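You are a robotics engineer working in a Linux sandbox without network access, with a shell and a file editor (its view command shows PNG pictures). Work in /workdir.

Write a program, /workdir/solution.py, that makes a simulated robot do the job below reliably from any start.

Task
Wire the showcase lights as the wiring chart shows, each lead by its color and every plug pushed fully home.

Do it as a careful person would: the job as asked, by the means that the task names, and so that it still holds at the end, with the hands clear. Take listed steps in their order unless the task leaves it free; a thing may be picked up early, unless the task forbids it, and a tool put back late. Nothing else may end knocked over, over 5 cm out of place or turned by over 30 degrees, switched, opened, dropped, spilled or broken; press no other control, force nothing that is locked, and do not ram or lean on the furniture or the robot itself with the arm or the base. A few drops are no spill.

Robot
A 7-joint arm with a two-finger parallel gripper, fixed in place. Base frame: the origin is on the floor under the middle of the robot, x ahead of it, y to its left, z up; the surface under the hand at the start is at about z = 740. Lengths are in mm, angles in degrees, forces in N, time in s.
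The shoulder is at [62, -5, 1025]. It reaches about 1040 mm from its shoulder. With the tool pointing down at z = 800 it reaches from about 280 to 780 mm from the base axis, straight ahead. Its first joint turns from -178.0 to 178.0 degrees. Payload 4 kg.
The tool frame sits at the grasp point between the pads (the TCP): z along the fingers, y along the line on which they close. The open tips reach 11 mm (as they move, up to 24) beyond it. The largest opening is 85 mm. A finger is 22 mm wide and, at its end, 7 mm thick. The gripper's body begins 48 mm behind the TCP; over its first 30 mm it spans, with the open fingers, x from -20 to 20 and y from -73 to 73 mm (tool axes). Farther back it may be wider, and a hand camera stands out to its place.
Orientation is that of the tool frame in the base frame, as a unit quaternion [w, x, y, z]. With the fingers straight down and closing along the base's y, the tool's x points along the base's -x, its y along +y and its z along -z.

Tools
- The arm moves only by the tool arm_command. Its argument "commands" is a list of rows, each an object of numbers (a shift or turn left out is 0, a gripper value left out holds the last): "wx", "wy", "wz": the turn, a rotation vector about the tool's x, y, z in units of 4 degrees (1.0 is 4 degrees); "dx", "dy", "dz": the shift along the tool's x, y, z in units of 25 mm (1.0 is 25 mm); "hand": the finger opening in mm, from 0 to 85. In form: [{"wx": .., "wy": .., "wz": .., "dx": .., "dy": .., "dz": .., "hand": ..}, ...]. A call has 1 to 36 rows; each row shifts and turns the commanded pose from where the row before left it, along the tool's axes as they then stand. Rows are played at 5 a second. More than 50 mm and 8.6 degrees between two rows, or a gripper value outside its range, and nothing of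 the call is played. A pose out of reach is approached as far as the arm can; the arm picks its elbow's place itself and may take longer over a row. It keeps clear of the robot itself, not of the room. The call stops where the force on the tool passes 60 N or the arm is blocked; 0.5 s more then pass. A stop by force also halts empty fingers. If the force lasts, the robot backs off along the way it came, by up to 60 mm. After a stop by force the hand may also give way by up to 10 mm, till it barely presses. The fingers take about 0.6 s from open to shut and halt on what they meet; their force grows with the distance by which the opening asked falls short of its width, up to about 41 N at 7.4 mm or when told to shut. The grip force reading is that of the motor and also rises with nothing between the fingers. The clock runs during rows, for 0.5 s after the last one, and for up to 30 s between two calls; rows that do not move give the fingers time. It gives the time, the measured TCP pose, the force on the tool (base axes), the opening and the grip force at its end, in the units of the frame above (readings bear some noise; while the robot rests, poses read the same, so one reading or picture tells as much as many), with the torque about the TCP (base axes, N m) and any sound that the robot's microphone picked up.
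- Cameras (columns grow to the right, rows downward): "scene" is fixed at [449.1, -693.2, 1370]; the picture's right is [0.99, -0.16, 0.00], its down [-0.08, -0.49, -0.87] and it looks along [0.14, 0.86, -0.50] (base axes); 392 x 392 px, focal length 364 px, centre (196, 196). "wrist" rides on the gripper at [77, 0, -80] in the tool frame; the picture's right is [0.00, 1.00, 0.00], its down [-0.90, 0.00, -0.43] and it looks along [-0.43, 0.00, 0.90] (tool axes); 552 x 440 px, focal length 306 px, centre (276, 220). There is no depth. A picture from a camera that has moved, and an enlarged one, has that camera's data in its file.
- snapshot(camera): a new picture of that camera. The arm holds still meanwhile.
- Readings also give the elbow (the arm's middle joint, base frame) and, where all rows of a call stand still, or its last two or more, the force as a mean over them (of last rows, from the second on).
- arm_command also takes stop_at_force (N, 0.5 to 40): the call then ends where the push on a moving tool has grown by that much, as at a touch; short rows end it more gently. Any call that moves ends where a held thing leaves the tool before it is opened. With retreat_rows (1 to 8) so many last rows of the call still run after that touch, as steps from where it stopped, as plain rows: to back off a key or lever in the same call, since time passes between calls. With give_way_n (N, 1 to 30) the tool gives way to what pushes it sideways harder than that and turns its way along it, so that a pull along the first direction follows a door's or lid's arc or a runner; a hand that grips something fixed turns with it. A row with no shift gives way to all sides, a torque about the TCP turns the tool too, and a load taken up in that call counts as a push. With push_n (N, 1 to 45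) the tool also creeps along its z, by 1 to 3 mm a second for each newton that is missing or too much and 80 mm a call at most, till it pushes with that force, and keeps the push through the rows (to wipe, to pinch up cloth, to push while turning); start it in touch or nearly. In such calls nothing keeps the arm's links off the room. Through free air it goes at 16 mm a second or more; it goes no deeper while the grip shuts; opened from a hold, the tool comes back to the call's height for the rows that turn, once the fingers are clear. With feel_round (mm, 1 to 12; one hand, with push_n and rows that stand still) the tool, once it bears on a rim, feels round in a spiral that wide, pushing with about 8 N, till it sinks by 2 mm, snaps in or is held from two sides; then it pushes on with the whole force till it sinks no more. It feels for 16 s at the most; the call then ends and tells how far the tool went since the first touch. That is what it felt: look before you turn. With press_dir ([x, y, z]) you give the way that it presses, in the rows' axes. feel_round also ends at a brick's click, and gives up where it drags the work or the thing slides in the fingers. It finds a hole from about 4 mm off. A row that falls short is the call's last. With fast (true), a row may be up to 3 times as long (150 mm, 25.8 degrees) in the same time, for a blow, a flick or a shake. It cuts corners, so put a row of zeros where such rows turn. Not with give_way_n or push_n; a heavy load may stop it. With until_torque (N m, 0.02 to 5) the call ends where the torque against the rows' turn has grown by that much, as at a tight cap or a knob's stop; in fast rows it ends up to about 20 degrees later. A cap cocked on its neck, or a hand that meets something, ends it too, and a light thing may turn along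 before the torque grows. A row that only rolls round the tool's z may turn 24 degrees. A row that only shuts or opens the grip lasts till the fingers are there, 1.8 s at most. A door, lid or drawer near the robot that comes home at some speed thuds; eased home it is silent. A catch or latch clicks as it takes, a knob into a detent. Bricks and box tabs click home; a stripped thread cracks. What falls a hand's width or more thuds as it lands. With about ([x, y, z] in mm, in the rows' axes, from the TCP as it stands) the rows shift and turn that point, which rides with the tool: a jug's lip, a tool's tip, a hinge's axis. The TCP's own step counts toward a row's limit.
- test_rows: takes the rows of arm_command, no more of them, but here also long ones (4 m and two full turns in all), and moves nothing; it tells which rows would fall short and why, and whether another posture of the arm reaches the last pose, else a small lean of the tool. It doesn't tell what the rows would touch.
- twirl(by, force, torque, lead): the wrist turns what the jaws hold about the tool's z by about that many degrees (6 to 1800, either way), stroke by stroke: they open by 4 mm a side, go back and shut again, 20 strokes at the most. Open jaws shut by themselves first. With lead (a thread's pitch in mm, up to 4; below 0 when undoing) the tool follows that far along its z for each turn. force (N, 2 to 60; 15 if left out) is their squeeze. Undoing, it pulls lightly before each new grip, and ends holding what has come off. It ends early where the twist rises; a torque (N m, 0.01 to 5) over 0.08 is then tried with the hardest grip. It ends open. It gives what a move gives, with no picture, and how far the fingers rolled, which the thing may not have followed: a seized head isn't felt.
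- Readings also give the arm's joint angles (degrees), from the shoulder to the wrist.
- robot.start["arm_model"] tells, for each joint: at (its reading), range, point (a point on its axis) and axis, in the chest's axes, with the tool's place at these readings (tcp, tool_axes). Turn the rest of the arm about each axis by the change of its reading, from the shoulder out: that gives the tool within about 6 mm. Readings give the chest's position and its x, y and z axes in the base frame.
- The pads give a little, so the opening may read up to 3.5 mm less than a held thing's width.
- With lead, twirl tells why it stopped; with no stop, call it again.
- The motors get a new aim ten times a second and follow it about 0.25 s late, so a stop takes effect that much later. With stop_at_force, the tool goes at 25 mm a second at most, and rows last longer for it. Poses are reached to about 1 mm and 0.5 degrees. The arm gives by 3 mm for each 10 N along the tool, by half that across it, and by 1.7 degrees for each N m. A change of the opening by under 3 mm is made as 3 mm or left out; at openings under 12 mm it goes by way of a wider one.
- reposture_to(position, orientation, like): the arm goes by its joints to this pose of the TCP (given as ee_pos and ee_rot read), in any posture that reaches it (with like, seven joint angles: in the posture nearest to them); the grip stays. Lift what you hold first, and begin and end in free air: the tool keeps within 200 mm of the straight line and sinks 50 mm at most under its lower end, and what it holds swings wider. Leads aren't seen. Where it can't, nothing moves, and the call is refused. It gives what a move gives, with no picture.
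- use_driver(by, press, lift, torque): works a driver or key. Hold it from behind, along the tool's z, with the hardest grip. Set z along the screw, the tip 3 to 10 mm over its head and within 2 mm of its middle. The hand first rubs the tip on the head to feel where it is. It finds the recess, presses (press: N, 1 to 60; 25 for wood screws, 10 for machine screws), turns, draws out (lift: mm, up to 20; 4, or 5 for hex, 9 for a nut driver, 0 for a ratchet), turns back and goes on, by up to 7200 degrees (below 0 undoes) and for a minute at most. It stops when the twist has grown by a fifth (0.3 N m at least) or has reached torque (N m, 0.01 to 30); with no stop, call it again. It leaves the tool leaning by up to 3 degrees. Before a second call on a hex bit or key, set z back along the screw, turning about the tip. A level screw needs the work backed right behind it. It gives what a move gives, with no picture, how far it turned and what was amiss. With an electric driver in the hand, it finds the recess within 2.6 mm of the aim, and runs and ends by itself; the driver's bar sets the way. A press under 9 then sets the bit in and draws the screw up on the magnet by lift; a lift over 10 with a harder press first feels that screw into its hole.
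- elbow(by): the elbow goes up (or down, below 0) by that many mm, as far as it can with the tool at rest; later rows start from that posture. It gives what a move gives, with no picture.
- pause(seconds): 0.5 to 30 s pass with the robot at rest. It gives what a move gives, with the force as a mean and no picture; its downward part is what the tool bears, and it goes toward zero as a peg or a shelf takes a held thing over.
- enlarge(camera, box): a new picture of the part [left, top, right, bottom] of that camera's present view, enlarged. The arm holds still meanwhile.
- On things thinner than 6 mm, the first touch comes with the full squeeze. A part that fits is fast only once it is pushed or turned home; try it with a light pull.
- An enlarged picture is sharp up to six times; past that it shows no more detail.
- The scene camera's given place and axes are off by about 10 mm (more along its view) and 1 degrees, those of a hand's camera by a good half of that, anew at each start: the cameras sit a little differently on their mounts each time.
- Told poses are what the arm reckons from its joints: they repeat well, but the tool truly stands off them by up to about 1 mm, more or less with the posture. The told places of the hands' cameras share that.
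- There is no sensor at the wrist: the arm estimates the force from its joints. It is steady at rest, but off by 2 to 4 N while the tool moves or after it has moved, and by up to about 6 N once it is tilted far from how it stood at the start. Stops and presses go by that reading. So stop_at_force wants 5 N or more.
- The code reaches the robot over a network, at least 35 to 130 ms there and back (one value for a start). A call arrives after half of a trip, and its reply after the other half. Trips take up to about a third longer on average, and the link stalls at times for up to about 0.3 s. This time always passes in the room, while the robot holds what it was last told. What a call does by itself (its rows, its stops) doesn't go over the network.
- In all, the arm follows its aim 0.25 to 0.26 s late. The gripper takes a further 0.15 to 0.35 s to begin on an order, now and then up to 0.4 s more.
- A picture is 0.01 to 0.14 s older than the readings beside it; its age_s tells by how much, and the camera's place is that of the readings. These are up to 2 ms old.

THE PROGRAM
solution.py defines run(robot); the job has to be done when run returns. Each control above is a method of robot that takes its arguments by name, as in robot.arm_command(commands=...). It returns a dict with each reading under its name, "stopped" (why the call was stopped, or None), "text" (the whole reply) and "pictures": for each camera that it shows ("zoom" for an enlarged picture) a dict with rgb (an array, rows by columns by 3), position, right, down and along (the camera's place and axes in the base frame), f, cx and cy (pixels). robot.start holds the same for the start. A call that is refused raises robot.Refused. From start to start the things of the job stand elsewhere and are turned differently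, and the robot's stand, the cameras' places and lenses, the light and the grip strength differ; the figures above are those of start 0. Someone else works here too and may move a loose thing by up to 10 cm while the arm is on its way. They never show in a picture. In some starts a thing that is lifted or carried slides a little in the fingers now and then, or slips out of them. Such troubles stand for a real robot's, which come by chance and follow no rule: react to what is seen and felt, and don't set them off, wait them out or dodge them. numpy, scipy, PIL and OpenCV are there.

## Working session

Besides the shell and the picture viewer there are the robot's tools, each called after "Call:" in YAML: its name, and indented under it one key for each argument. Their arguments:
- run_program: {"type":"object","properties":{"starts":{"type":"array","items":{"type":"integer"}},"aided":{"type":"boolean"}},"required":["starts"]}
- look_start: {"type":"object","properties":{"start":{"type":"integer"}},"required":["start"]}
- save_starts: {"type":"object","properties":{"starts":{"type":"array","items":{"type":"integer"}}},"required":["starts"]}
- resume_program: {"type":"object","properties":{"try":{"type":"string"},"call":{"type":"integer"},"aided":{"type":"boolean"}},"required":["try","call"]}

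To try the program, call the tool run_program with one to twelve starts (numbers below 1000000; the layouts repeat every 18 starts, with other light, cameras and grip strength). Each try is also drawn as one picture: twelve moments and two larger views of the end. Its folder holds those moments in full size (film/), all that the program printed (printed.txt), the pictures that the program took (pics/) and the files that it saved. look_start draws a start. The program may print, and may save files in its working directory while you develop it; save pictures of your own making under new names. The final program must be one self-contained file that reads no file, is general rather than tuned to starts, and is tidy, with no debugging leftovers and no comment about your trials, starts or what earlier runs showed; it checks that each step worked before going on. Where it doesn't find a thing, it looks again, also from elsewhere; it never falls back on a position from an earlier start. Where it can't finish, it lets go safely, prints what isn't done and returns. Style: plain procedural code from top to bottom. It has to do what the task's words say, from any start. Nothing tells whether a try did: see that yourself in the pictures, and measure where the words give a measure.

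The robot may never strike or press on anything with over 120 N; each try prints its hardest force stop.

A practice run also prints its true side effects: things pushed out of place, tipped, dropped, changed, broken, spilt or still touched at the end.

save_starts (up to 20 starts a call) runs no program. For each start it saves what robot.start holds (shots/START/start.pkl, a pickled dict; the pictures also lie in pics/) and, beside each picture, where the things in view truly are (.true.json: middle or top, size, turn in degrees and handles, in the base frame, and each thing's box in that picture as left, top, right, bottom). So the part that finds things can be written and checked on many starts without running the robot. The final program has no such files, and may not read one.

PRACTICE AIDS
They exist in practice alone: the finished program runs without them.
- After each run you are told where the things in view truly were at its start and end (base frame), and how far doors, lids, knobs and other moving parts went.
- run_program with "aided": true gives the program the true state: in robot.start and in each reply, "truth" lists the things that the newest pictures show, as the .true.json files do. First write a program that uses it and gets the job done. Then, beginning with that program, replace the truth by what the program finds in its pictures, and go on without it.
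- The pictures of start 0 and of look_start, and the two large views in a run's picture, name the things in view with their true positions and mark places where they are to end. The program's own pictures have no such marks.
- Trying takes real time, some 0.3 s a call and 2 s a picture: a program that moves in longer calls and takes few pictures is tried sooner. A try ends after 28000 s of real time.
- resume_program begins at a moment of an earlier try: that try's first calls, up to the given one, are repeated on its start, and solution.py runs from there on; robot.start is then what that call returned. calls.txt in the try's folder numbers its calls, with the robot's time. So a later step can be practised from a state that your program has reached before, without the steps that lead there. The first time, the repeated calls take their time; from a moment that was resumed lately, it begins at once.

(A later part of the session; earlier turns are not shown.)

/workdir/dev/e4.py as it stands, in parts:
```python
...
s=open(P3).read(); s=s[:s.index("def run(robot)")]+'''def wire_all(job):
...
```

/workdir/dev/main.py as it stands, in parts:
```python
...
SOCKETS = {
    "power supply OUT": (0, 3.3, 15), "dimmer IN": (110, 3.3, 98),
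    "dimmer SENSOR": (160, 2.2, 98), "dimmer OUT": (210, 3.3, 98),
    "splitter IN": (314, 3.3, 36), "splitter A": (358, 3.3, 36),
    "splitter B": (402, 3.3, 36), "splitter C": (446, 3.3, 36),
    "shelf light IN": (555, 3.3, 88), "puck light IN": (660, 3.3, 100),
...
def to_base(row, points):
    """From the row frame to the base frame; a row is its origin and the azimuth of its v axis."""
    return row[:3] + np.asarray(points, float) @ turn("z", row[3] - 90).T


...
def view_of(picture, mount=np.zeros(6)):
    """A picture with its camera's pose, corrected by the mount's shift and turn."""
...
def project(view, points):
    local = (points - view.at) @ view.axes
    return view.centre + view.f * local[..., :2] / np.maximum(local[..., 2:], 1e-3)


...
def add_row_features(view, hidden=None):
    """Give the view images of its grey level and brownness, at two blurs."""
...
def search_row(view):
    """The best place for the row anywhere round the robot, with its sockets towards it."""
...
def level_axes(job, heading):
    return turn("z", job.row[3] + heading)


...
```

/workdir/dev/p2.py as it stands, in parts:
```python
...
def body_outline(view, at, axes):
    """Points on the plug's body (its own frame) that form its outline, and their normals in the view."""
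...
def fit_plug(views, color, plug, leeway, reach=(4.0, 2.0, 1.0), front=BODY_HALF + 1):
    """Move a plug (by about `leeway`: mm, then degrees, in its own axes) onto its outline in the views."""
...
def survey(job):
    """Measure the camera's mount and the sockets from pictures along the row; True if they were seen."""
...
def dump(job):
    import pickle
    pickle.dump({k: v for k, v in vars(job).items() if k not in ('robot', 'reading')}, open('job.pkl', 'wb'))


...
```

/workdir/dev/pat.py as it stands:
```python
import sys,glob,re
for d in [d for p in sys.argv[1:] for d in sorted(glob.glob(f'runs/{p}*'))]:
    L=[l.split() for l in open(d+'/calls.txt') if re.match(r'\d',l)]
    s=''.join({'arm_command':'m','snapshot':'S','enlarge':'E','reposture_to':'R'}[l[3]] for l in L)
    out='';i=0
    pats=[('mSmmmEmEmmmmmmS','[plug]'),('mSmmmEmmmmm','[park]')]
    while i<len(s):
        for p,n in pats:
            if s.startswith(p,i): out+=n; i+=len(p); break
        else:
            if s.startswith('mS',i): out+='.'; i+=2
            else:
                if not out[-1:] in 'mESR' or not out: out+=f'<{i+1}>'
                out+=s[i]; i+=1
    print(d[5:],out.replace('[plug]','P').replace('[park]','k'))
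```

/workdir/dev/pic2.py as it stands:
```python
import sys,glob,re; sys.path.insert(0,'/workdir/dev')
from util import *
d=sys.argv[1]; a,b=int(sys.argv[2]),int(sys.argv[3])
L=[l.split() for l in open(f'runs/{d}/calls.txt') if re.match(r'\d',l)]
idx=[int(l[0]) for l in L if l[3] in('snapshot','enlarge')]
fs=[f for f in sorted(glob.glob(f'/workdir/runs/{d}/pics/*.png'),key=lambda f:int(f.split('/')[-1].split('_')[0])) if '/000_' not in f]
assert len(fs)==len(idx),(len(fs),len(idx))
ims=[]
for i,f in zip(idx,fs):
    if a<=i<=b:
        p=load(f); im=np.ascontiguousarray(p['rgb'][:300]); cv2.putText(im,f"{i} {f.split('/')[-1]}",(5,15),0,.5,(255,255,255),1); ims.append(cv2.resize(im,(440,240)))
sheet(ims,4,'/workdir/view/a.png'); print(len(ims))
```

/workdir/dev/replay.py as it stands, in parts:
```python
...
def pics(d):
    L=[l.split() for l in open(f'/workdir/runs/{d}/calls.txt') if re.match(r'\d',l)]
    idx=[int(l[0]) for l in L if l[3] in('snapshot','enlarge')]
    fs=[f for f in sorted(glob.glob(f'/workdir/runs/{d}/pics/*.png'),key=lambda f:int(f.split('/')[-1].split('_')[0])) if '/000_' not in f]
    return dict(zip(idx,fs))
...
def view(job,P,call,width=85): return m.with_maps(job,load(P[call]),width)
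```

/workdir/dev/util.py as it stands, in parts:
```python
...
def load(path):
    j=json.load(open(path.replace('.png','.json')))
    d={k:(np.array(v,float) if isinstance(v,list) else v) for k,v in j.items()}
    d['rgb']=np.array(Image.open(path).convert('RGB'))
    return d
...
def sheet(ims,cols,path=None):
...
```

Call:
run_program:
  starts: [9151,9102,9114,9131,9116,9111,9142,5019,5017,5011,9158,9115]

```text
start 9151: the program ran to its end; ended at 409 s after 202 calls; force stops 0; side effects: none; picture: runs/040_start9151/film.png
truly, at the start (base frame, mm): red lead middle [473.0, 124.0, 744.0]; red plug middle [521.0, 217.0, 746.0], turned -45.0 degrees; red plug middle [566.0, 172.0, 746.0], turned -45.0 degrees; blue lead middle [552.0, 31.0, 744.0]; blue plug middle [609.0, 118.0, 746.0], turned -51.0 degrees; blue plug middle [650.0, 68.0, 746.0], turned -51.0 degrees; yellow lead middle [635.0, 67.0, 744.0]; yellow plug middle [728.0, 115.0, 746.0], turned -81.0 degrees; yellow plug middle [738.0, 52.0, 746.0], turned -81.0 degrees; green lead middle [653.0, -131.0, 743.0]; green plug middle [743.0, -80.0, 746.0], turned -78.0 degrees; green plug middle [756.0, -142.0, 746.0], turned -78.0 degrees; sensor lead middle [360.0, 285.0, 743.0]; black plug middle [499.0, 302.0, 746.0], turned -49.0 degrees
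truly, at the end (base frame, mm): red lead middle [459.0, 292.0, 758.0]; red plug middle [486.0, 401.0, 771.0], turned -45.0 degrees; red plug middle [564.0, 324.0, 771.0], turned -45.0 degrees; blue lead middle [603.0, 148.0, 757.0]; blue plug middle [635.0, 253.0, 771.0], turned -45.0 degrees; blue plug middle [708.0, 179.0, 771.0], turned -45.0 degrees; yellow lead middle [749.0, 18.0, 757.0]; yellow plug middle [739.0, 148.0, 771.0], turned -45.0 degrees; yellow plug middle [879.0, 9.0, 771.0], turned -45.0 degrees; green lead middle [819.0, -48.0, 761.0]; green plug middle [802.0, 86.0, 771.0], turned -45.0 degrees; green plug middle [953.0, -65.0, 771.0], turned -45.0 degrees; sensor lead middle [429.0, 284.0, 750.0]; black plug middle [601.0, 290.0, 771.0], turned -45.0 degrees
All leads are plugged in.

start 9102: the program ran to its end; ended at 577 s after 273 calls; force stops 0; side effects: none; picture: runs/040_start9102/film.png
truly, at the start (base frame, mm): red lead middle [525.0, 185.0, 744.0]; red plug middle [544.0, 287.0, 746.0], turned -28.0 degrees; red plug middle [600.0, 257.0, 746.0], turned -28.0 degrees; blue lead middle [396.0, 137.0, 744.0]; blue plug middle [471.0, 209.0, 746.0], turned -64.0 degrees; blue plug middle [501.0, 149.0, 747.0], turned -65.0 degrees; yellow lead middle [541.0, -14.0, 744.0]; yellow plug middle [627.0, 44.0, 746.0], turned -74.0 degrees; yellow plug middle [645.0, -17.0, 746.0], turned -74.0 degrees; green lead middle [743.0, -78.0, 744.0]; green plug middle [756.0, 25.0, 746.0], turned -25.0 degrees; green plug middle [814.0, -3.0, 746.0], turned -25.0 degrees; sensor lead middle [317.0, 301.0, 743.0]; black plug middle [448.0, 286.0, 746.0], turned -42.0 degrees
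truly, at the end (base frame, mm): red lead middle [424.0, 327.0, 758.0]; red plug middle [451.0, 437.0, 771.0], turned -45.0 degrees; red plug middle [529.0, 359.0, 771.0], turned -45.0 degrees; blue lead middle [568.0, 183.0, 758.0]; blue plug middle [599.0, 288.0, 771.0], turned -45.0 degrees; blue plug middle [673.0, 215.0, 771.0], turned -45.0 degrees; yellow lead middle [714.0, 53.0, 756.0]; yellow plug middle [704.0, 184.0, 771.0], turned -45.0 degrees; yellow plug middle [843.0, 44.0, 771.0], turned -45.0 degrees; green lead middle [791.0, -15.0, 762.0]; green plug middle [766.0, 121.0, 771.0], turned -45.0 degrees; green plug middle [918.0, -30.0, 771.0], turned -45.0 degrees; sensor lead middle [394.0, 319.0, 751.0]; black plug middle [566.0, 325.0, 771.0], turned -45.0 degrees
All leads are plugged in.

start 9114: the program ran to its end; ended at 456 s after 227 calls; force stops 0; side effects: none; picture: runs/040_start9114/film.png
truly, at the start (base frame, mm): red lead middle [487.0, 236.0, 743.0]; red plug middle [511.0, 315.0, 746.0], turned -11.0 degrees; red plug middle [574.0, 303.0, 746.0], turned -11.0 degrees; blue lead middle [480.0, 88.0, 744.0]; blue plug middle [487.0, 192.0, 746.0], turned -22.0 degrees; blue plug middle [546.0, 168.0, 746.0], turned -22.0 degrees; yellow lead middle [603.0, 107.0, 744.0]; yellow plug middle [603.0, 211.0, 746.0], turned -17.0 degrees; yellow plug middle [664.0, 192.0, 746.0], turned -17.0 degrees; green lead middle [625.0, -106.0, 744.0]; green plug middle [650.0, -6.0, 746.0], turned -32.0 degrees; green plug middle [704.0, -40.0, 746.0], turned -32.0 degrees; sensor lead middle [283.0, 353.0, 743.0]; black plug middle [415.0, 367.0, 746.0], turned -48.0 degrees
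truly, at the end (base frame, mm): red lead middle [373.0, 392.0, 757.0]; red plug middle [493.0, 394.0, 771.0], turned -45.0 degrees; blue lead middle [533.0, 218.0, 757.0]; blue plug middle [564.0, 324.0, 771.0], turned -45.0 degrees; blue plug middle [638.0, 250.0, 771.0], turned -45.0 degrees; yellow lead middle [678.0, 88.0, 757.0]; yellow plug middle [669.0, 219.0, 771.0], turned -45.0 degrees; yellow plug middle [808.0, 80.0, 771.0], turned -45.0 degrees; green lead middle [748.0, 23.0, 761.0]; green plug middle [731.0, 157.0, 771.0], turned -45.0 degrees; green plug middle [882.0, 5.0, 771.0], turned -45.0 degrees; sensor lead middle [361.0, 352.0, 749.0]; black plug middle [530.0, 361.0, 771.0], turned -45.0 degrees; wiring chart middle [702.0, 519.0, 873.0], turned -39.0 degrees
All leads are plugged in.

start 9131: the program ran to its end; ended at 420 s after 215 calls; force stops 0; side effects: none; picture: runs/040_start9131/film.png
truly, at the start (base frame, mm): red lead middle [341.0, -113.0, 744.0]; red plug middle [445.0, -127.0, 746.0], turned -115.0 degrees; red plug middle [418.0, -185.0, 746.0], turned -115.0 degrees; blue lead middle [307.0, -284.0, 745.0]; blue plug middle [405.0, -247.0, 746.0], turned -87.0 degrees; blue plug middle [408.0, -312.0, 746.0], turned -87.0 degrees; yellow lead middle [338.0, -347.0, 744.0]; yellow plug middle [439.0, -369.0, 746.0], turned -120.0 degrees; yellow plug middle [408.0, -425.0, 746.0], turned -120.0 degrees; green lead middle [322.0, -552.0, 744.0]; green plug middle [401.0, -484.0, 746.0], turned -67.0 degrees; green plug middle [426.0, -544.0, 746.0], turned -67.0 degrees; sensor lead middle [346.0, 56.0, 743.0]; black plug middle [447.0, -3.0, 746.0], turned -82.0 degrees; wiring chart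 middle [759.0, -206.0, 873.0], turned -110.0 degrees
truly, at the end (base frame, mm): red lead middle [431.0, -18.0, 758.0]; red plug middle [528.0, 40.0, 771.0], turned -90.0 degrees; red plug middle [528.0, -70.0, 771.0], turned -90.0 degrees; blue lead middle [431.0, -221.0, 757.0]; blue plug middle [528.0, -170.0, 771.0], turned -90.0 degrees; blue plug middle [528.0, -274.0, 771.0], turned -90.0 degrees; yellow lead middle [442.0, -417.0, 757.0]; yellow plug middle [528.0, -318.0, 771.0], turned -90.0 degrees; yellow plug middle [528.0, -515.0, 771.0], turned -90.0 degrees; green lead middle [447.0, -513.0, 757.0]; green plug middle [528.0, -406.0, 771.0], turned -90.0 degrees; green plug middle [528.0, -620.0, 771.0], turned -90.0 degrees; sensor lead middle [404.0, -6.0, 750.0]; black plug middle [530.0, -120.0, 771.0], turned -90.0 degrees; wiring chart middle [759.0, -206.0, 873.0], turned -110.0 degrees
All leads are plugged in.

start 9116: the program ran to its end; ended at 423 s after 210 calls; force stops 0; side effects: none; picture: runs/040_start9116/film.png
truly, at the start (base frame, mm): red lead middle [471.0, 109.0, 744.0]; red plug middle [513.0, 205.0, 746.0], turned -42.0 degrees; red plug middle [561.0, 162.0, 746.0], turned -42.0 degrees; blue lead middle [565.0, -11.0, 744.0]; blue plug middle [597.0, 88.0, 746.0], turned -36.0 degrees; blue plug middle [649.0, 51.0, 746.0], turned -36.0 degrees; yellow lead middle [627.0, -77.0, 744.0]; yellow plug middle [696.0, 1.0, 746.0], turned -60.0 degrees; yellow plug middle [728.0, -54.0, 746.0], turned -59.0 degrees; green lead middle [594.0, -186.0, 742.0]; green plug middle [685.0, -137.0, 746.0], turned -79.0 degrees; green plug middle [697.0, -199.0, 746.0], turned -79.0 degrees;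 sensor lead middle [306.0, 244.0, 743.0]; black plug middle [430.0, 254.0, 746.0], turned -50.0 degrees
truly, at the end (base frame, mm): red lead middle [425.0, 256.0, 757.0]; red plug middle [451.0, 366.0, 771.0], turned -45.0 degrees; red plug middle [529.0, 288.0, 771.0], turned -45.0 degrees; blue lead middle [568.0, 113.0, 757.0]; blue plug middle [599.0, 218.0, 771.0], turned -45.0 degrees; blue plug middle [673.0, 144.0, 771.0], turned -45.0 degrees; yellow lead middle [714.0, -18.0, 756.0]; yellow plug middle [704.0, 113.0, 771.0], turned -45.0 degrees; yellow plug middle [843.0, -26.0, 771.0], turned -45.0 degrees; green lead middle [784.0, -83.0, 759.0]; green plug middle [766.0, 51.0, 770.0], turned -45.0 degrees; green plug middle [918.0, -101.0, 771.0], turned -45.0 degrees; sensor lead middle [395.0, 247.0, 749.0]; black plug middle [565.0, 254.0, 771.0], turned -45.0 degrees
All leads are plugged in.

start 9111: the program ran to its end; ended at 399 s after 202 calls; force stops 0; side effects: none; picture: runs/040_start9111/film.png
truly, at the start (base frame, mm): red lead middle [290.0, 202.0, 744.0]; red plug middle [341.0, 293.0, 746.0], turned -48.0 degrees; red plug middle [385.0, 245.0, 746.0], turned -48.0 degrees; blue lead middle [410.0, 191.0, 744.0]; blue plug middle [438.0, 291.0, 746.0], turned -33.0 degrees; blue plug middle [491.0, 256.0, 746.0], turned -33.0 degrees; yellow lead middle [463.0, 99.0, 744.0]; yellow plug middle [559.0, 141.0, 746.0], turned -84.0 degrees; yellow plug middle [566.0, 78.0, 746.0], turned -84.0 degrees; green lead middle [514.0, -74.0, 743.0]; green plug middle [602.0, -19.0, 746.0], turned -76.0 degrees; green plug middle [618.0, -81.0, 746.0], turned -76.0 degrees; sensor lead middle [207.0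, 349.0, 743.0]; black plug middle [336.0, 357.0, 746.0], turned -46.0 degrees
truly, at the end (base frame, mm): red lead middle [318.0, 363.0, 758.0]; red plug middle [345.0, 472.0, 771.0], turned -45.0 degrees; red plug middle [423.0, 394.0, 771.0], turned -45.0 degrees; blue lead middle [462.0, 219.0, 757.0]; blue plug middle [493.0, 323.0, 771.0], turned -45.0 degrees; blue plug middle [567.0, 250.0, 771.0], turned -45.0 degrees; yellow lead middle [607.0, 88.0, 756.0]; yellow plug middle [598.0, 219.0, 770.0], turned -45.0 degrees; yellow plug middle [737.0, 80.0, 771.0], turned -45.0 degrees; green lead middle [679.0, 22.0, 758.0]; green plug middle [660.0, 157.0, 771.0], turned -45.0 degrees; green plug middle [811.0, 5.0, 770.0], turned -45.0 degrees; sensor lead middle [289.0, 353.0, 750.0]; black plug middle [460.0, 361.0, 771.0], turned -45.0 degrees; wiring chart middle [609.0, 536.0, 873.0], turned -39.0 degrees
All leads are plugged in.

start 9142: the program ran to its end; ended at 523 s after 267 calls; force stops 0; side effects: none; picture: runs/040_start9142/film.png
truly, at the start (base frame, mm): red lead middle [487.0, 195.0, 744.0]; red plug middle [545.0, 282.0, 746.0], turned -52.0 degrees; red plug middle [585.0, 231.0, 746.0], turned -52.0 degrees; blue lead middle [667.0, 53.0, 744.0]; blue plug middle [694.0, 154.0, 746.0], turned -33.0 degrees; blue plug middle [748.0, 120.0, 746.0], turned -33.0 degrees; yellow lead middle [497.0, -32.0, 741.0]; yellow plug middle [551.0, 57.0, 746.0], turned -49.0 degrees; yellow plug middle [593.0, 8.0, 746.0], turned -49.0 degrees; green lead middle [675.0, -205.0, 741.0]; green plug middle [679.0, -102.0, 746.0], turned -20.0 degrees; green plug middle [739.0, -124.0, 746.0], turned -20.0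 degrees; sensor lead middle [359.0, 296.0, 743.0]; black plug middle [485.0, 340.0, 746.0], turned -49.0 degrees
truly, at the end (base frame, mm): red lead middle [460.0, 292.0, 758.0]; red plug middle [486.0, 401.0, 771.0], turned -45.0 degrees; red plug middle [564.0, 324.0, 771.0], turned -45.0 degrees; blue lead middle [603.0, 148.0, 757.0]; blue plug middle [635.0, 253.0, 771.0], turned -45.0 degrees; blue plug middle [708.0, 179.0, 771.0], turned -45.0 degrees; yellow lead middle [752.0, 16.0, 756.0]; yellow plug middle [739.0, 148.0, 771.0], turned -45.0 degrees; yellow plug middle [879.0, 9.0, 771.0], turned -45.0 degrees; green lead middle [819.0, -48.0, 761.0]; green plug middle [802.0, 86.0, 771.0], turned -45.0 degrees; green plug middle [953.0, -66.0, 771.0], turned -44.0 degrees; sensor lead middle [430.0, 283.0, 750.0]; black plug middle [601.0, 290.0, 771.0], turned -45.0 degrees
All leads are plugged in.

start 5019: the program ran to its end; ended at 418 s after 220 calls; force stops 0; side effects: none; picture: runs/040_start5019/film.png
truly, at the start (base frame, mm): red lead middle [378.0, -198.0, 744.0]; red plug middle [450.0, -122.0, 746.0], turned -62.0 degrees; red plug middle [481.0, -179.0, 746.0], turned -62.0 degrees; blue lead middle [332.0, -278.0, 744.0]; blue plug middle [429.0, -240.0, 747.0], turned -86.0 degrees; blue plug middle [433.0, -304.0, 746.0], turned -87.0 degrees; yellow lead middle [418.0, -556.0, 744.0]; yellow plug middle [475.0, -469.0, 746.0], turned -51.0 degrees; yellow plug middle [515.0, -519.0, 746.0], turned -51.0 degrees; green lead middle [224.0, -467.0, 740.0]; green plug middle [326.0, -446.0, 746.0], turned -96.0 degrees; green plug middle [319.0, -510.0, 746.0], turned -96.0 degrees; sensor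 lead middle [354.0, 1.0, 743.0]; black plug middle [464.0, -70.0, 746.0], turned -86.0 degrees
truly, at the end (base frame, mm): red lead middle [431.0, -68.0, 758.0]; red plug middle [528.0, -10.0, 771.0], turned -90.0 degrees; red plug middle [528.0, -120.0, 771.0], turned -90.0 degrees; blue lead middle [431.0, -271.0, 757.0]; blue plug middle [528.0, -220.0, 771.0], turned -90.0 degrees; blue plug middle [528.0, -324.0, 771.0], turned -90.0 degrees; yellow lead middle [442.0, -467.0, 756.0]; yellow plug middle [528.0, -368.0, 771.0], turned -90.0 degrees; yellow plug middle [528.0, -565.0, 771.0], turned -90.0 degrees; green lead middle [446.0, -563.0, 760.0]; green plug middle [528.0, -456.0, 771.0], turned -89.0 degrees; green plug middle [528.0, -670.0, 771.0], turned -90.0 degrees; sensor lead middle [404.0, -53.0, 750.0]; black plug middle [530.0, -170.0, 771.0], turned -90.0 degrees; wiring chart middle [812.0, -307.0, 873.0], turned -96.0 degrees
All leads are plugged in.

start 5017: the program ran to its end; ended at 432 s after 220 calls; force stops 0; side effects: none; picture: runs/040_start5017/film.png
truly, at the start (base frame, mm): red lead middle [354.0, 254.0, 744.0]; red plug middle [438.0, 317.0, 746.0], turned -71.0 degrees; red plug middle [458.0, 256.0, 746.0], turned -71.0 degrees; blue lead middle [419.0, 143.0, 744.0]; blue plug middle [507.0, 198.0, 746.0], turned -76.0 degrees; blue plug middle [523.0, 136.0, 746.0], turned -76.0 degrees; yellow lead middle [535.0, 6.0, 744.0]; yellow plug middle [575.0, 102.0, 746.0], turned -41.0 degrees; yellow plug middle [624.0, 61.0, 746.0], turned -41.0 degrees; green lead middle [687.0, 20.0, 744.0]; green plug middle [671.0, 122.0, 746.0], turned -9.0 degrees; green plug middle [734.0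, 112.0, 746.0], turned -9.0 degrees; sensor lead middle [284.0, 353.0, 743.0]; black plug middle [410.0, 372.0, 746.0], turned -37.0 degrees
truly, at the end (base frame, mm): red lead middle [388.0, 363.0, 758.0]; red plug middle [416.0, 472.0, 771.0], turned -45.0 degrees; red plug middle [493.0, 394.0, 771.0], turned -45.0 degrees; blue lead middle [532.0, 219.0, 757.0]; blue plug middle [564.0, 324.0, 771.0], turned -45.0 degrees; blue plug middle [638.0, 250.0, 771.0], turned -45.0 degrees; yellow lead middle [680.0, 86.0, 756.0]; yellow plug middle [669.0, 218.0, 771.0], turned -43.0 degrees; yellow plug middle [808.0, 80.0, 771.0], turned -45.0 degrees; green lead middle [746.0, 29.0, 758.0]; green plug middle [731.0, 157.0, 771.0], turned -45.0 degrees; green plug middle [882.0, 5.0, 772.0], turned -45.0 degrees; sensor lead middle [359.0, 354.0, 750.0]; black plug middle [530.0, 361.0, 771.0], turned -45.0 degrees; wiring chart middle [703.0, 524.0, 873.0], turned -36.0 degrees
All leads are plugged in.

start 5011: the program ran to its end; ended at 415 s after 206 calls; force stops 0; side effects: none; picture: runs/040_start5011/film.png
truly, at the start (base frame, mm): red lead middle [473.0, 124.0, 744.0]; red plug middle [521.0, 217.0, 746.0], turned -45.0 degrees; red plug middle [566.0, 172.0, 746.0], turned -45.0 degrees; blue lead middle [552.0, 31.0, 744.0]; blue plug middle [609.0, 118.0, 746.0], turned -51.0 degrees; blue plug middle [650.0, 68.0, 746.0], turned -51.0 degrees; yellow lead middle [635.0, 68.0, 744.0]; yellow plug middle [728.0, 115.0, 746.0], turned -81.0 degrees; yellow plug middle [738.0, 52.0, 746.0], turned -81.0 degrees; green lead middle [653.0, -131.0, 743.0]; green plug middle [743.0, -80.0, 746.0], turned -78.0 degrees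; green plug middle [756.0, -142.0, 746.0], turned -78.0 degrees; sensor lead middle [360.0, 285.0, 743.0]; black plug middle [499.0, 302.0, 746.0], turned -49.0 degrees
truly, at the end (base frame, mm): red lead middle [459.0, 292.0, 757.0]; red plug middle [486.0, 401.0, 770.0], turned -45.0 degrees; red plug middle [564.0, 324.0, 771.0], turned -45.0 degrees; blue lead middle [603.0, 148.0, 757.0]; blue plug middle [635.0, 253.0, 771.0], turned -45.0 degrees; blue plug middle [708.0, 179.0, 771.0], turned -45.0 degrees; yellow lead middle [749.0, 17.0, 756.0]; yellow plug middle [740.0, 148.0, 771.0], turned -44.0 degrees; yellow plug middle [879.0, 9.0, 771.0], turned -45.0 degrees; green lead middle [820.0, -48.0, 760.0]; green plug middle [802.0, 86.0, 770.0], turned -45.0 degrees; green plug middle [953.0, -66.0, 771.0], turned -45.0 degrees; sensor lead middle [429.0, 284.0, 750.0]; black plug middle [601.0, 290.0, 771.0], turned -45.0 degrees
All leads are plugged in.

start 9158: the program ran to its end; ended at 438 s after 224 calls; force stops 0; side effects: none; picture: runs/040_start9158/film.png
truly, at the start (base frame, mm): red lead middle [408.0, 247.0, 744.0]; red plug middle [485.0, 318.0, 746.0], turned -65.0 degrees; red plug middle [512.0, 260.0, 746.0], turned -65.0 degrees; blue lead middle [468.0, 89.0, 744.0]; blue plug middle [549.0, 154.0, 746.0], turned -69.0 degrees; blue plug middle [572.0, 95.0, 746.0], turned -69.0 degrees; yellow lead middle [557.0, -47.0, 744.0]; yellow plug middle [607.0, 45.0, 746.0], turned -46.0 degrees; yellow plug middle [651.0, -1.0, 746.0], turned -46.0 degrees; green lead middle [664.0, -12.0, 744.0]; green plug middle [749.0, 48.0, 746.0], turned -73.0 degrees; green plug middle [768.0, -14.0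, 746.0], turned -73.0 degrees; sensor lead middle [288.0, 296.0, 743.0]; black plug middle [410.0, 343.0, 746.0], turned -44.0 degrees; wiring chart middle [742.0, 376.0, 873.0], turned -40.0 degrees
truly, at the end (base frame, mm): red lead middle [389.0, 292.0, 758.0]; red plug middle [416.0, 401.0, 771.0], turned -45.0 degrees; red plug middle [493.0, 324.0, 771.0], turned -45.0 degrees; blue lead middle [532.0, 148.0, 756.0]; blue plug middle [564.0, 253.0, 771.0], turned -45.0 degrees; blue plug middle [637.0, 179.0, 770.0], turned -45.0 degrees; yellow lead middle [680.0, 16.0, 756.0]; yellow plug middle [669.0, 148.0, 771.0], turned -44.0 degrees; yellow plug middle [808.0, 9.0, 771.0], turned -45.0 degrees; green lead middle [747.0, -42.0, 757.0]; green plug middle [731.0, 86.0, 771.0], turned -45.0 degrees; green plug middle [882.0, -65.0, 771.0], turned -44.0 degrees; sensor lead middle [359.0, 283.0, 750.0]; black plug middle [530.0, 290.0, 771.0], turned -45.0 degrees; wiring chart middle [742.0, 376.0, 873.0], turned -40.0 degrees
All leads are plugged in.

start 9115: the program ran to its end; ended at 423 s after 202 calls; force stops 0; side effects: none; picture: runs/040_start9115/film.png
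truly, at the start (base frame, mm): red lead middle [473.0, 124.0, 744.0]; red plug middle [521.0, 217.0, 746.0], turned -45.0 degrees; red plug middle [566.0, 172.0, 746.0], turned -45.0 degrees; blue lead middle [552.0, 31.0, 744.0]; blue plug middle [609.0, 118.0, 746.0], turned -51.0 degrees; blue plug middle [650.0, 68.0, 746.0], turned -51.0 degrees; yellow lead middle [635.0, 67.0, 744.0]; yellow plug middle [728.0, 115.0, 746.0], turned -81.0 degrees; yellow plug middle [738.0, 52.0, 746.0], turned -81.0 degrees; green lead middle [653.0, -131.0, 743.0]; green plug middle [743.0, -80.0, 746.0], turned -78.0 degrees; green plug middle [756.0, -142.0, 746.0], turned -78.0 degrees; sensor lead middle [360.0, 285.0, 743.0]; black plug middle [499.0, 302.0, 746.0], turned -49.0 degrees
truly, at the end (base frame, mm): red lead middle [459.0, 292.0, 758.0]; red plug middle [486.0, 401.0, 771.0], turned -45.0 degrees; red plug middle [564.0, 324.0, 771.0], turned -45.0 degrees; blue lead middle [603.0, 148.0, 757.0]; blue plug middle [635.0, 253.0, 771.0], turned -45.0 degrees; blue plug middle [708.0, 179.0, 771.0], turned -45.0 degrees; yellow lead middle [749.0, 18.0, 756.0]; yellow plug middle [739.0, 148.0, 771.0], turned -45.0 degrees; yellow plug middle [879.0, 9.0, 771.0], turned -45.0 degrees; green lead middle [819.0, -48.0, 761.0]; green plug middle [802.0, 86.0, 771.0], turned -45.0 degrees; green plug middle [953.0, -65.0, 771.0], turned -45.0 degrees; sensor lead middle [429.0, 284.0, 750.0]; black plug middle [601.0, 290.0, 771.0], turned -45.0 degrees
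All leads are plugged in.
```

```bash
cd /workdir; python3 dev/pat.py 040; python3 dev/pic2.py 040_start9114 208 212
```

```text
040_start5011 <1>mRmRm..........P.P..P.P..P..P.P...P.P..........
040_start5017 <1>mRmRm..........P.P..P.P..P..P.P.P..<170>mmmmm..<179>mmmmm.P..........
040_start5019 <1>mRmRm..........P.P..P.P..P...<119>mmmmm..<128>mmmmm.P.P.P.P..........
040_start9102 <1>mRmRm.........k.k..P.P..P.P...<126>mmmEmEmmmmmmmmm..k..P.P..<196>mmmm.<202>mmmmmm.P...<231>mmmmmm.P..........
040_start9111 <1>mRmRm..........P.P..P.P..P..P.P.P.P..........
040_start9114 <1>mRmRm..........P.P.k..P.P....<115>mmmmmm.P..P.P.P.P..........
040_start9115 <1>mRmRm..........P.P..P.P..P..P.P.P.P..........
040_start9116 <1>mRmRm..........P.P..P.P..P..P.P...P...P..........
040_start9131 <1>mRmRm..........P.P..P.P..P.k..P.P.P.P..........
040_start9142 <1>mRmRm..........P.P..P.P..P...P.k.P...P.P.........<220>mmmmmmmmmmm.P..........
040_start9151 <1>mRmRm..........P.P..P.P..P..P.P.P.P..........
040_start9158 <1>mRmRm...........<28>mmmmm.P.P..P.P..P.k..P.P.P.P..........
2
```

View /workdir/view/a.png

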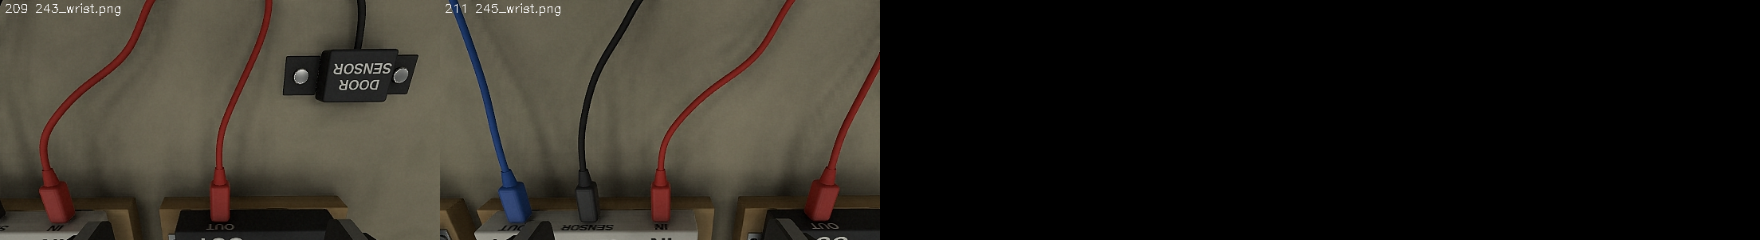

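```bash
cd /workdir; python3 dev/pic2.py 040_start9142 160 250; sed -n '218,232p' runs/040_start9142/calls.txt | tr '\n' ';'
```

```text
28
218 448.2 s arm_command;219 448.2 s snapshot;220 449.9 s arm_command;221 451.8 s arm_command;222 453.3 s arm_command;223 456.3 s arm_command;224 458.0 s arm_command;225 460.6 s arm_command;226 462.5 s arm_command;227 464.2 s arm_command;228 465.3 s arm_command;229 466.8 s arm_command;230 468.8 s arm_command;231 471.0 s arm_command;232 471.1 s snapshot;
```

View /workdir/view/a.png

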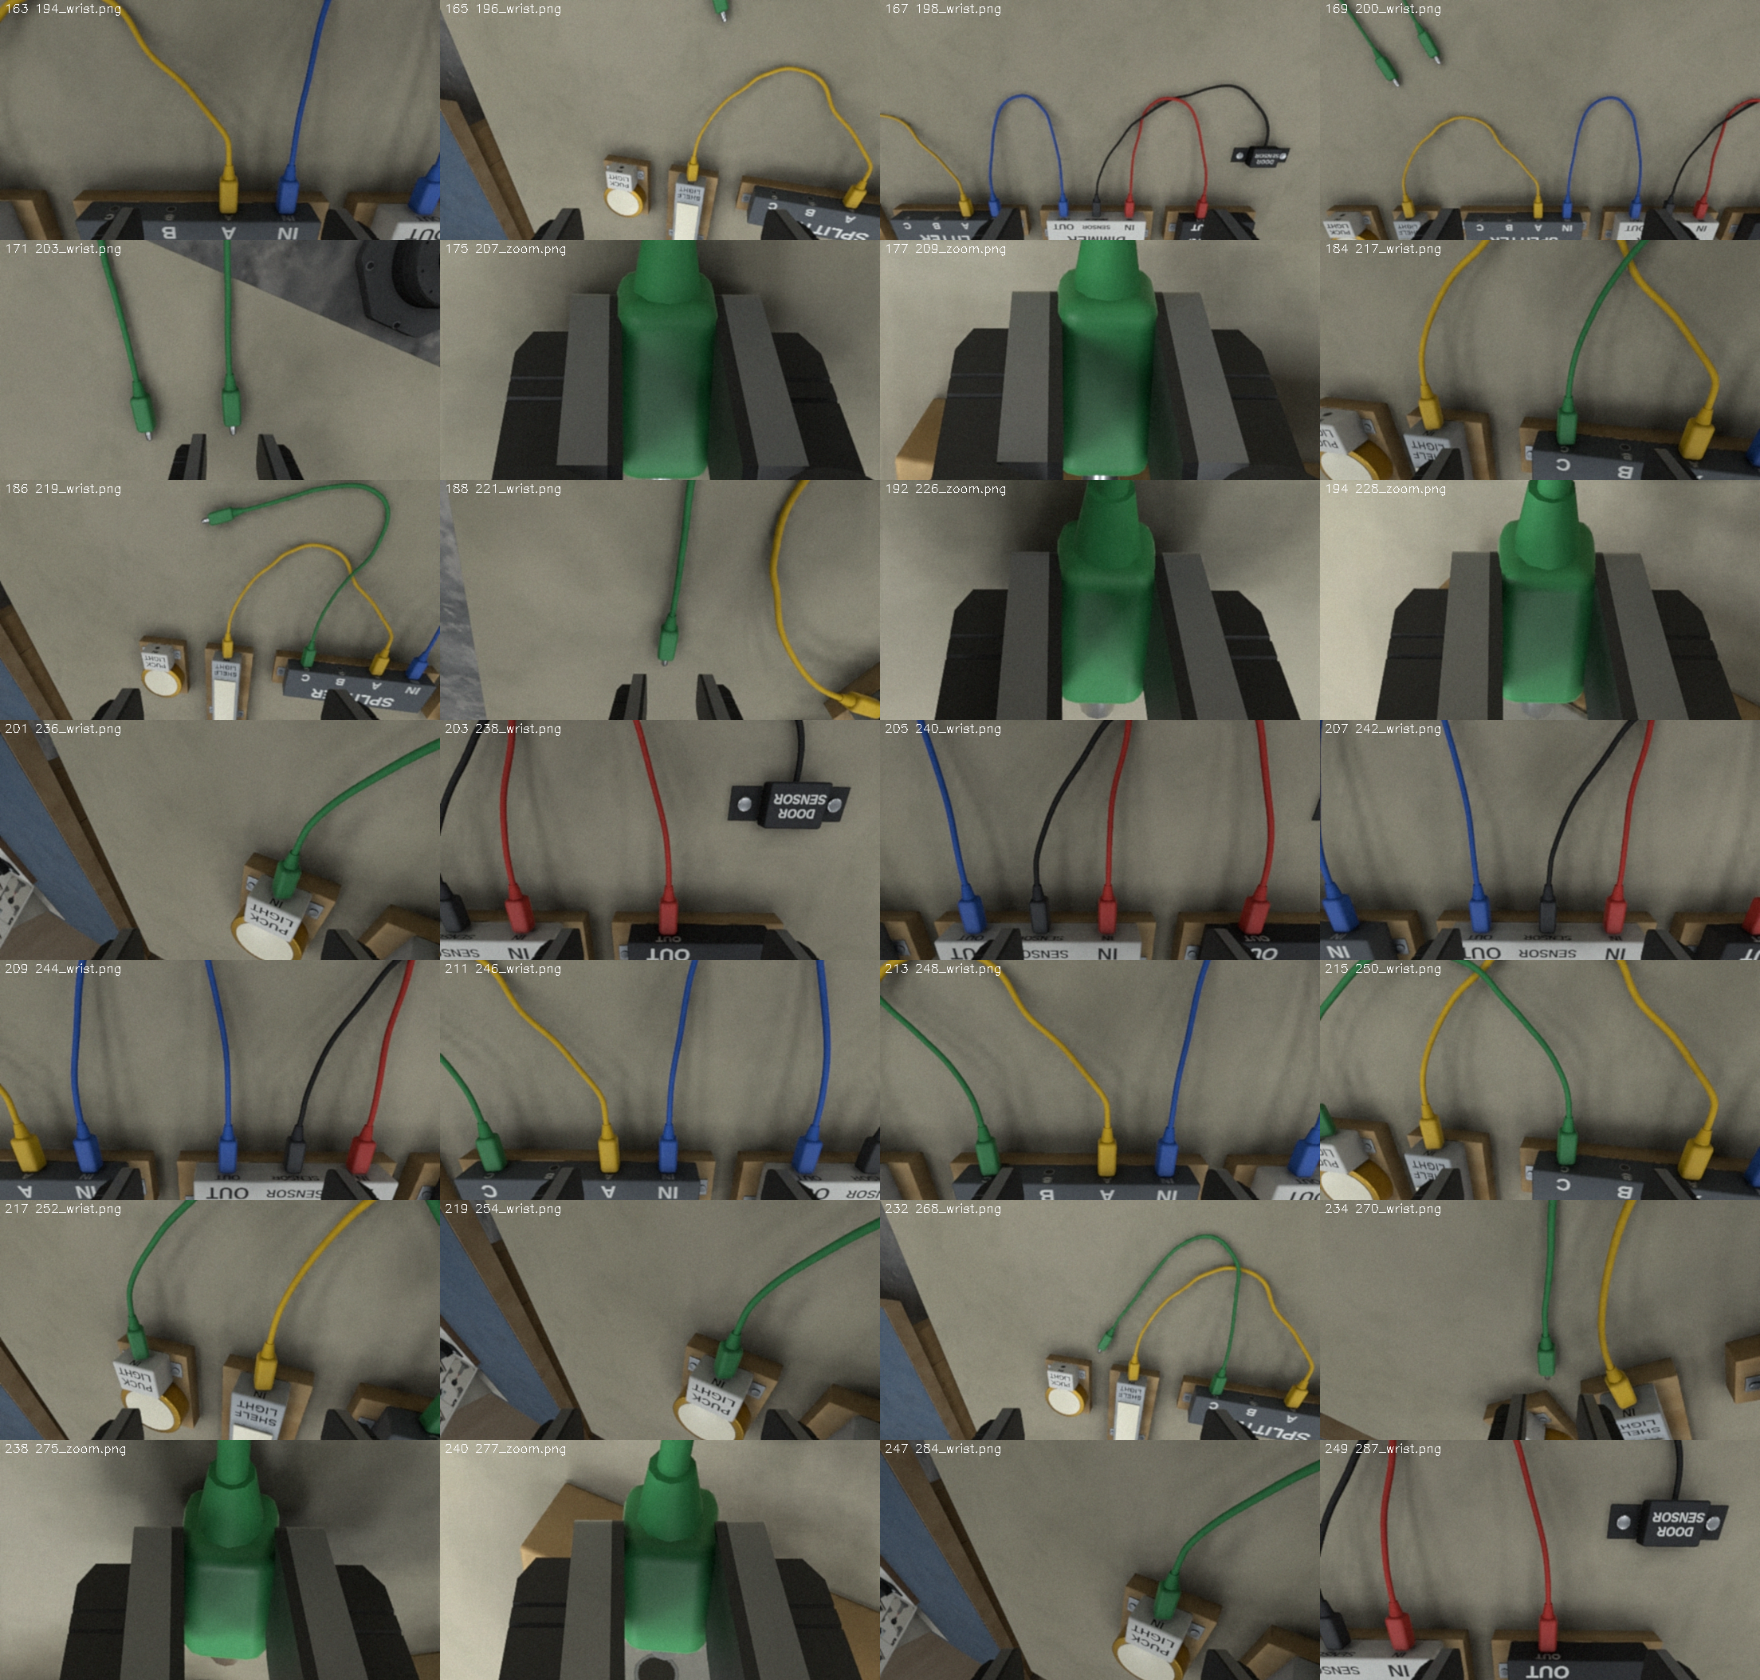

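```bash
cd /workdir/dev; cat > t30.py <<'E'
"""seat readings of clean runs, replayed from the told picture poses"""
from replay import *
np.set_printoptions(suppress=True,linewidth=200)
def job2(d):
    P=pics(d); cache=f'/workdir/runs/{d}/job2.pkl'
    if os.path.exists(cache): return SimpleNamespace(**pickle.load(open(cache,'rb'))),P
    job=SimpleNamespace(reading={'width':85.0,'clock':0},socket_sd=1.0,plugged={},depths={},last_seen={},tried=[],shoulder=np.array([62.,-5,1025]),mount=np.zeros(6))
    job.sockets={n:np.array([s[0],0.,0]) for n,s in m.SOCKETS.items()}
    _,job.row=m.search_row(m.add_row_features(m.view_of(load(f'/workdir/runs/{d}/pics/000_scene.png'))))
    it=iter(list(P.values())[:8]); mv,ph=m.move,m.photo
    m.move=lambda *a,**k:True; m.photo=lambda job:load(next(it)); m.survey(job); m.move,m.photo=mv,ph
    pickle.dump(vars(job),open(cache,'wb')); return job,P
def seat(job,P,call,name,color):
    v=view(job,P,call)
    home=SimpleNamespace(at=m.to_base(job.row,job.sockets[name]-[0,m.BODY_HALF,0]),axes=m.level_axes(job,0))
    return m.fit_plug([v],color,home,[5,1,0.01,8,0.01,2],(6.0,3.0,1.5,1.0),front=10),v
if __name__=='__main__':
    job,P=job2('040_start9142'); print(job.row,job.mount,job.sockets['puck light IN'])
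    ims=[]
    for c in (201,219,247,265):
        p,v=seat(job,P,c,'puck light IN','green'); print(c,p.shift.round(2),p.fitting,round(p.share,2),v.axes[:,2].round(2))
        pts,_=m.body_outline(v,p.at,p.axes); px=m.project(v,p.at+pts@p.axes.T); x,y=px.mean(0).astype(int)-40
        im=cv2.resize(v.rgb[y:y+80,x:x+80],None,fx=5,fy=5,interpolation=cv2.INTER_CUBIC)
        for q in (px-[x,y])*5: cv2.circle(im,tuple(q.astype(int).tolist()),1,(255,0,255),-1)
        ims.append(im)
    sheet(ims,4,'/workdir/view/a.png')
E
python3 t30.py; grep -hE "seated puck" ../runs/034*/log.txt | cut -c1-110
```

```text
[495.12613482 410.80916939 771.90894496  45.12380792] [-6.67        7.83        0.375      -0.38155426  0.21892267 -0.36230558] [659.80218516  -0.10099746  -0.21463313]
201 [-0.45 -0.65 -0.   14.72 -0.    0.16] 57 0.69 [ 0.77  0.33 -0.55]
219 [-1.76  0.21 -0.   13.07 -0.    0.71] 61 0.73 [ 0.77  0.32 -0.55]
247 [ 0.99 -0.34  0.    1.17  0.    4.15] 58 0.69 [ 0.77  0.33 -0.54]
265 [ 1.33 -0.13  0.   -0.09  0.    4.41] 59 0.7 [ 0.77  0.33 -0.55]
[181] seated puck light IN [-0.52 -1.13  0.    3.67 -0.    1.91] 66 0.78 top 117 ('err', [0.7, 3.0, 2.3], 0, '
[216] seated puck light IN [-0.8  -1.05  0.    3.61 -0.    1.76] 67 0.79 top 117 ('err', [0.7, 3.0, 2.3], 0, '
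[220] seated puck light IN [-0.05  0.55 -0.   -2.32 -0.    2.16] 62 0.74 top 117 ('err', [0.1, -0.4, 0.1], 0, 
[238] seated puck light IN [-0.18  0.51  0.   -3.05 -0.    2.14] 62 0.74 top 117 ('err', [0.1, -0.4, 0.1], 0, 
[220] seated puck light IN [ 1.41  0.84  0.    0.64 -0.    3.11] 60 0.71 top 117 ('err', [-0.4, -1.9, 2.4], 0,
[238] seated puck light IN [ 1.1   1.27  0.    0.82 -0.    2.71] 60 0.71 top 117 ('err', [-0.4, -1.9, 2.4], 0,
[223] seated puck light IN [ 0.45  0.72 -0.    2.51 -0.    2.57] 61 0.73 top 117 ('err', [1.0, -0.1, 0.9], 0, 
[241] seated puck light IN [ 0.49  0.62  0.    2.37 -0.    2.84] 61 0.73 top 117 ('err', [1.0, -0.1, 0.9], 0, 
[206] seated puck light IN [ 1.29  0.85 -0.    1.88 -0.    3.45] 56 0.67 top 117 ('err', [-0.7, -0.2, 1.0], 0,
[224] seated puck light IN [ 0.93  1.03 -0.    0.98 -0.    2.95] 56 0.67 top 117 ('err', [-0.7, -0.2, 1.0], 0,
[207] seated puck light IN [ 0.9   0.73  0.   -5.2   0.    3.  ] 63 0.76 top 117 ('err', [0.4, -0.0, 1.3], 0, 
[242] seated puck light IN [ 1.21  0.66  0.   -4.69 -0.    2.32] 62 0.75 top 117 ('err', [0.4, -0.0, 1.3], 0, 
```

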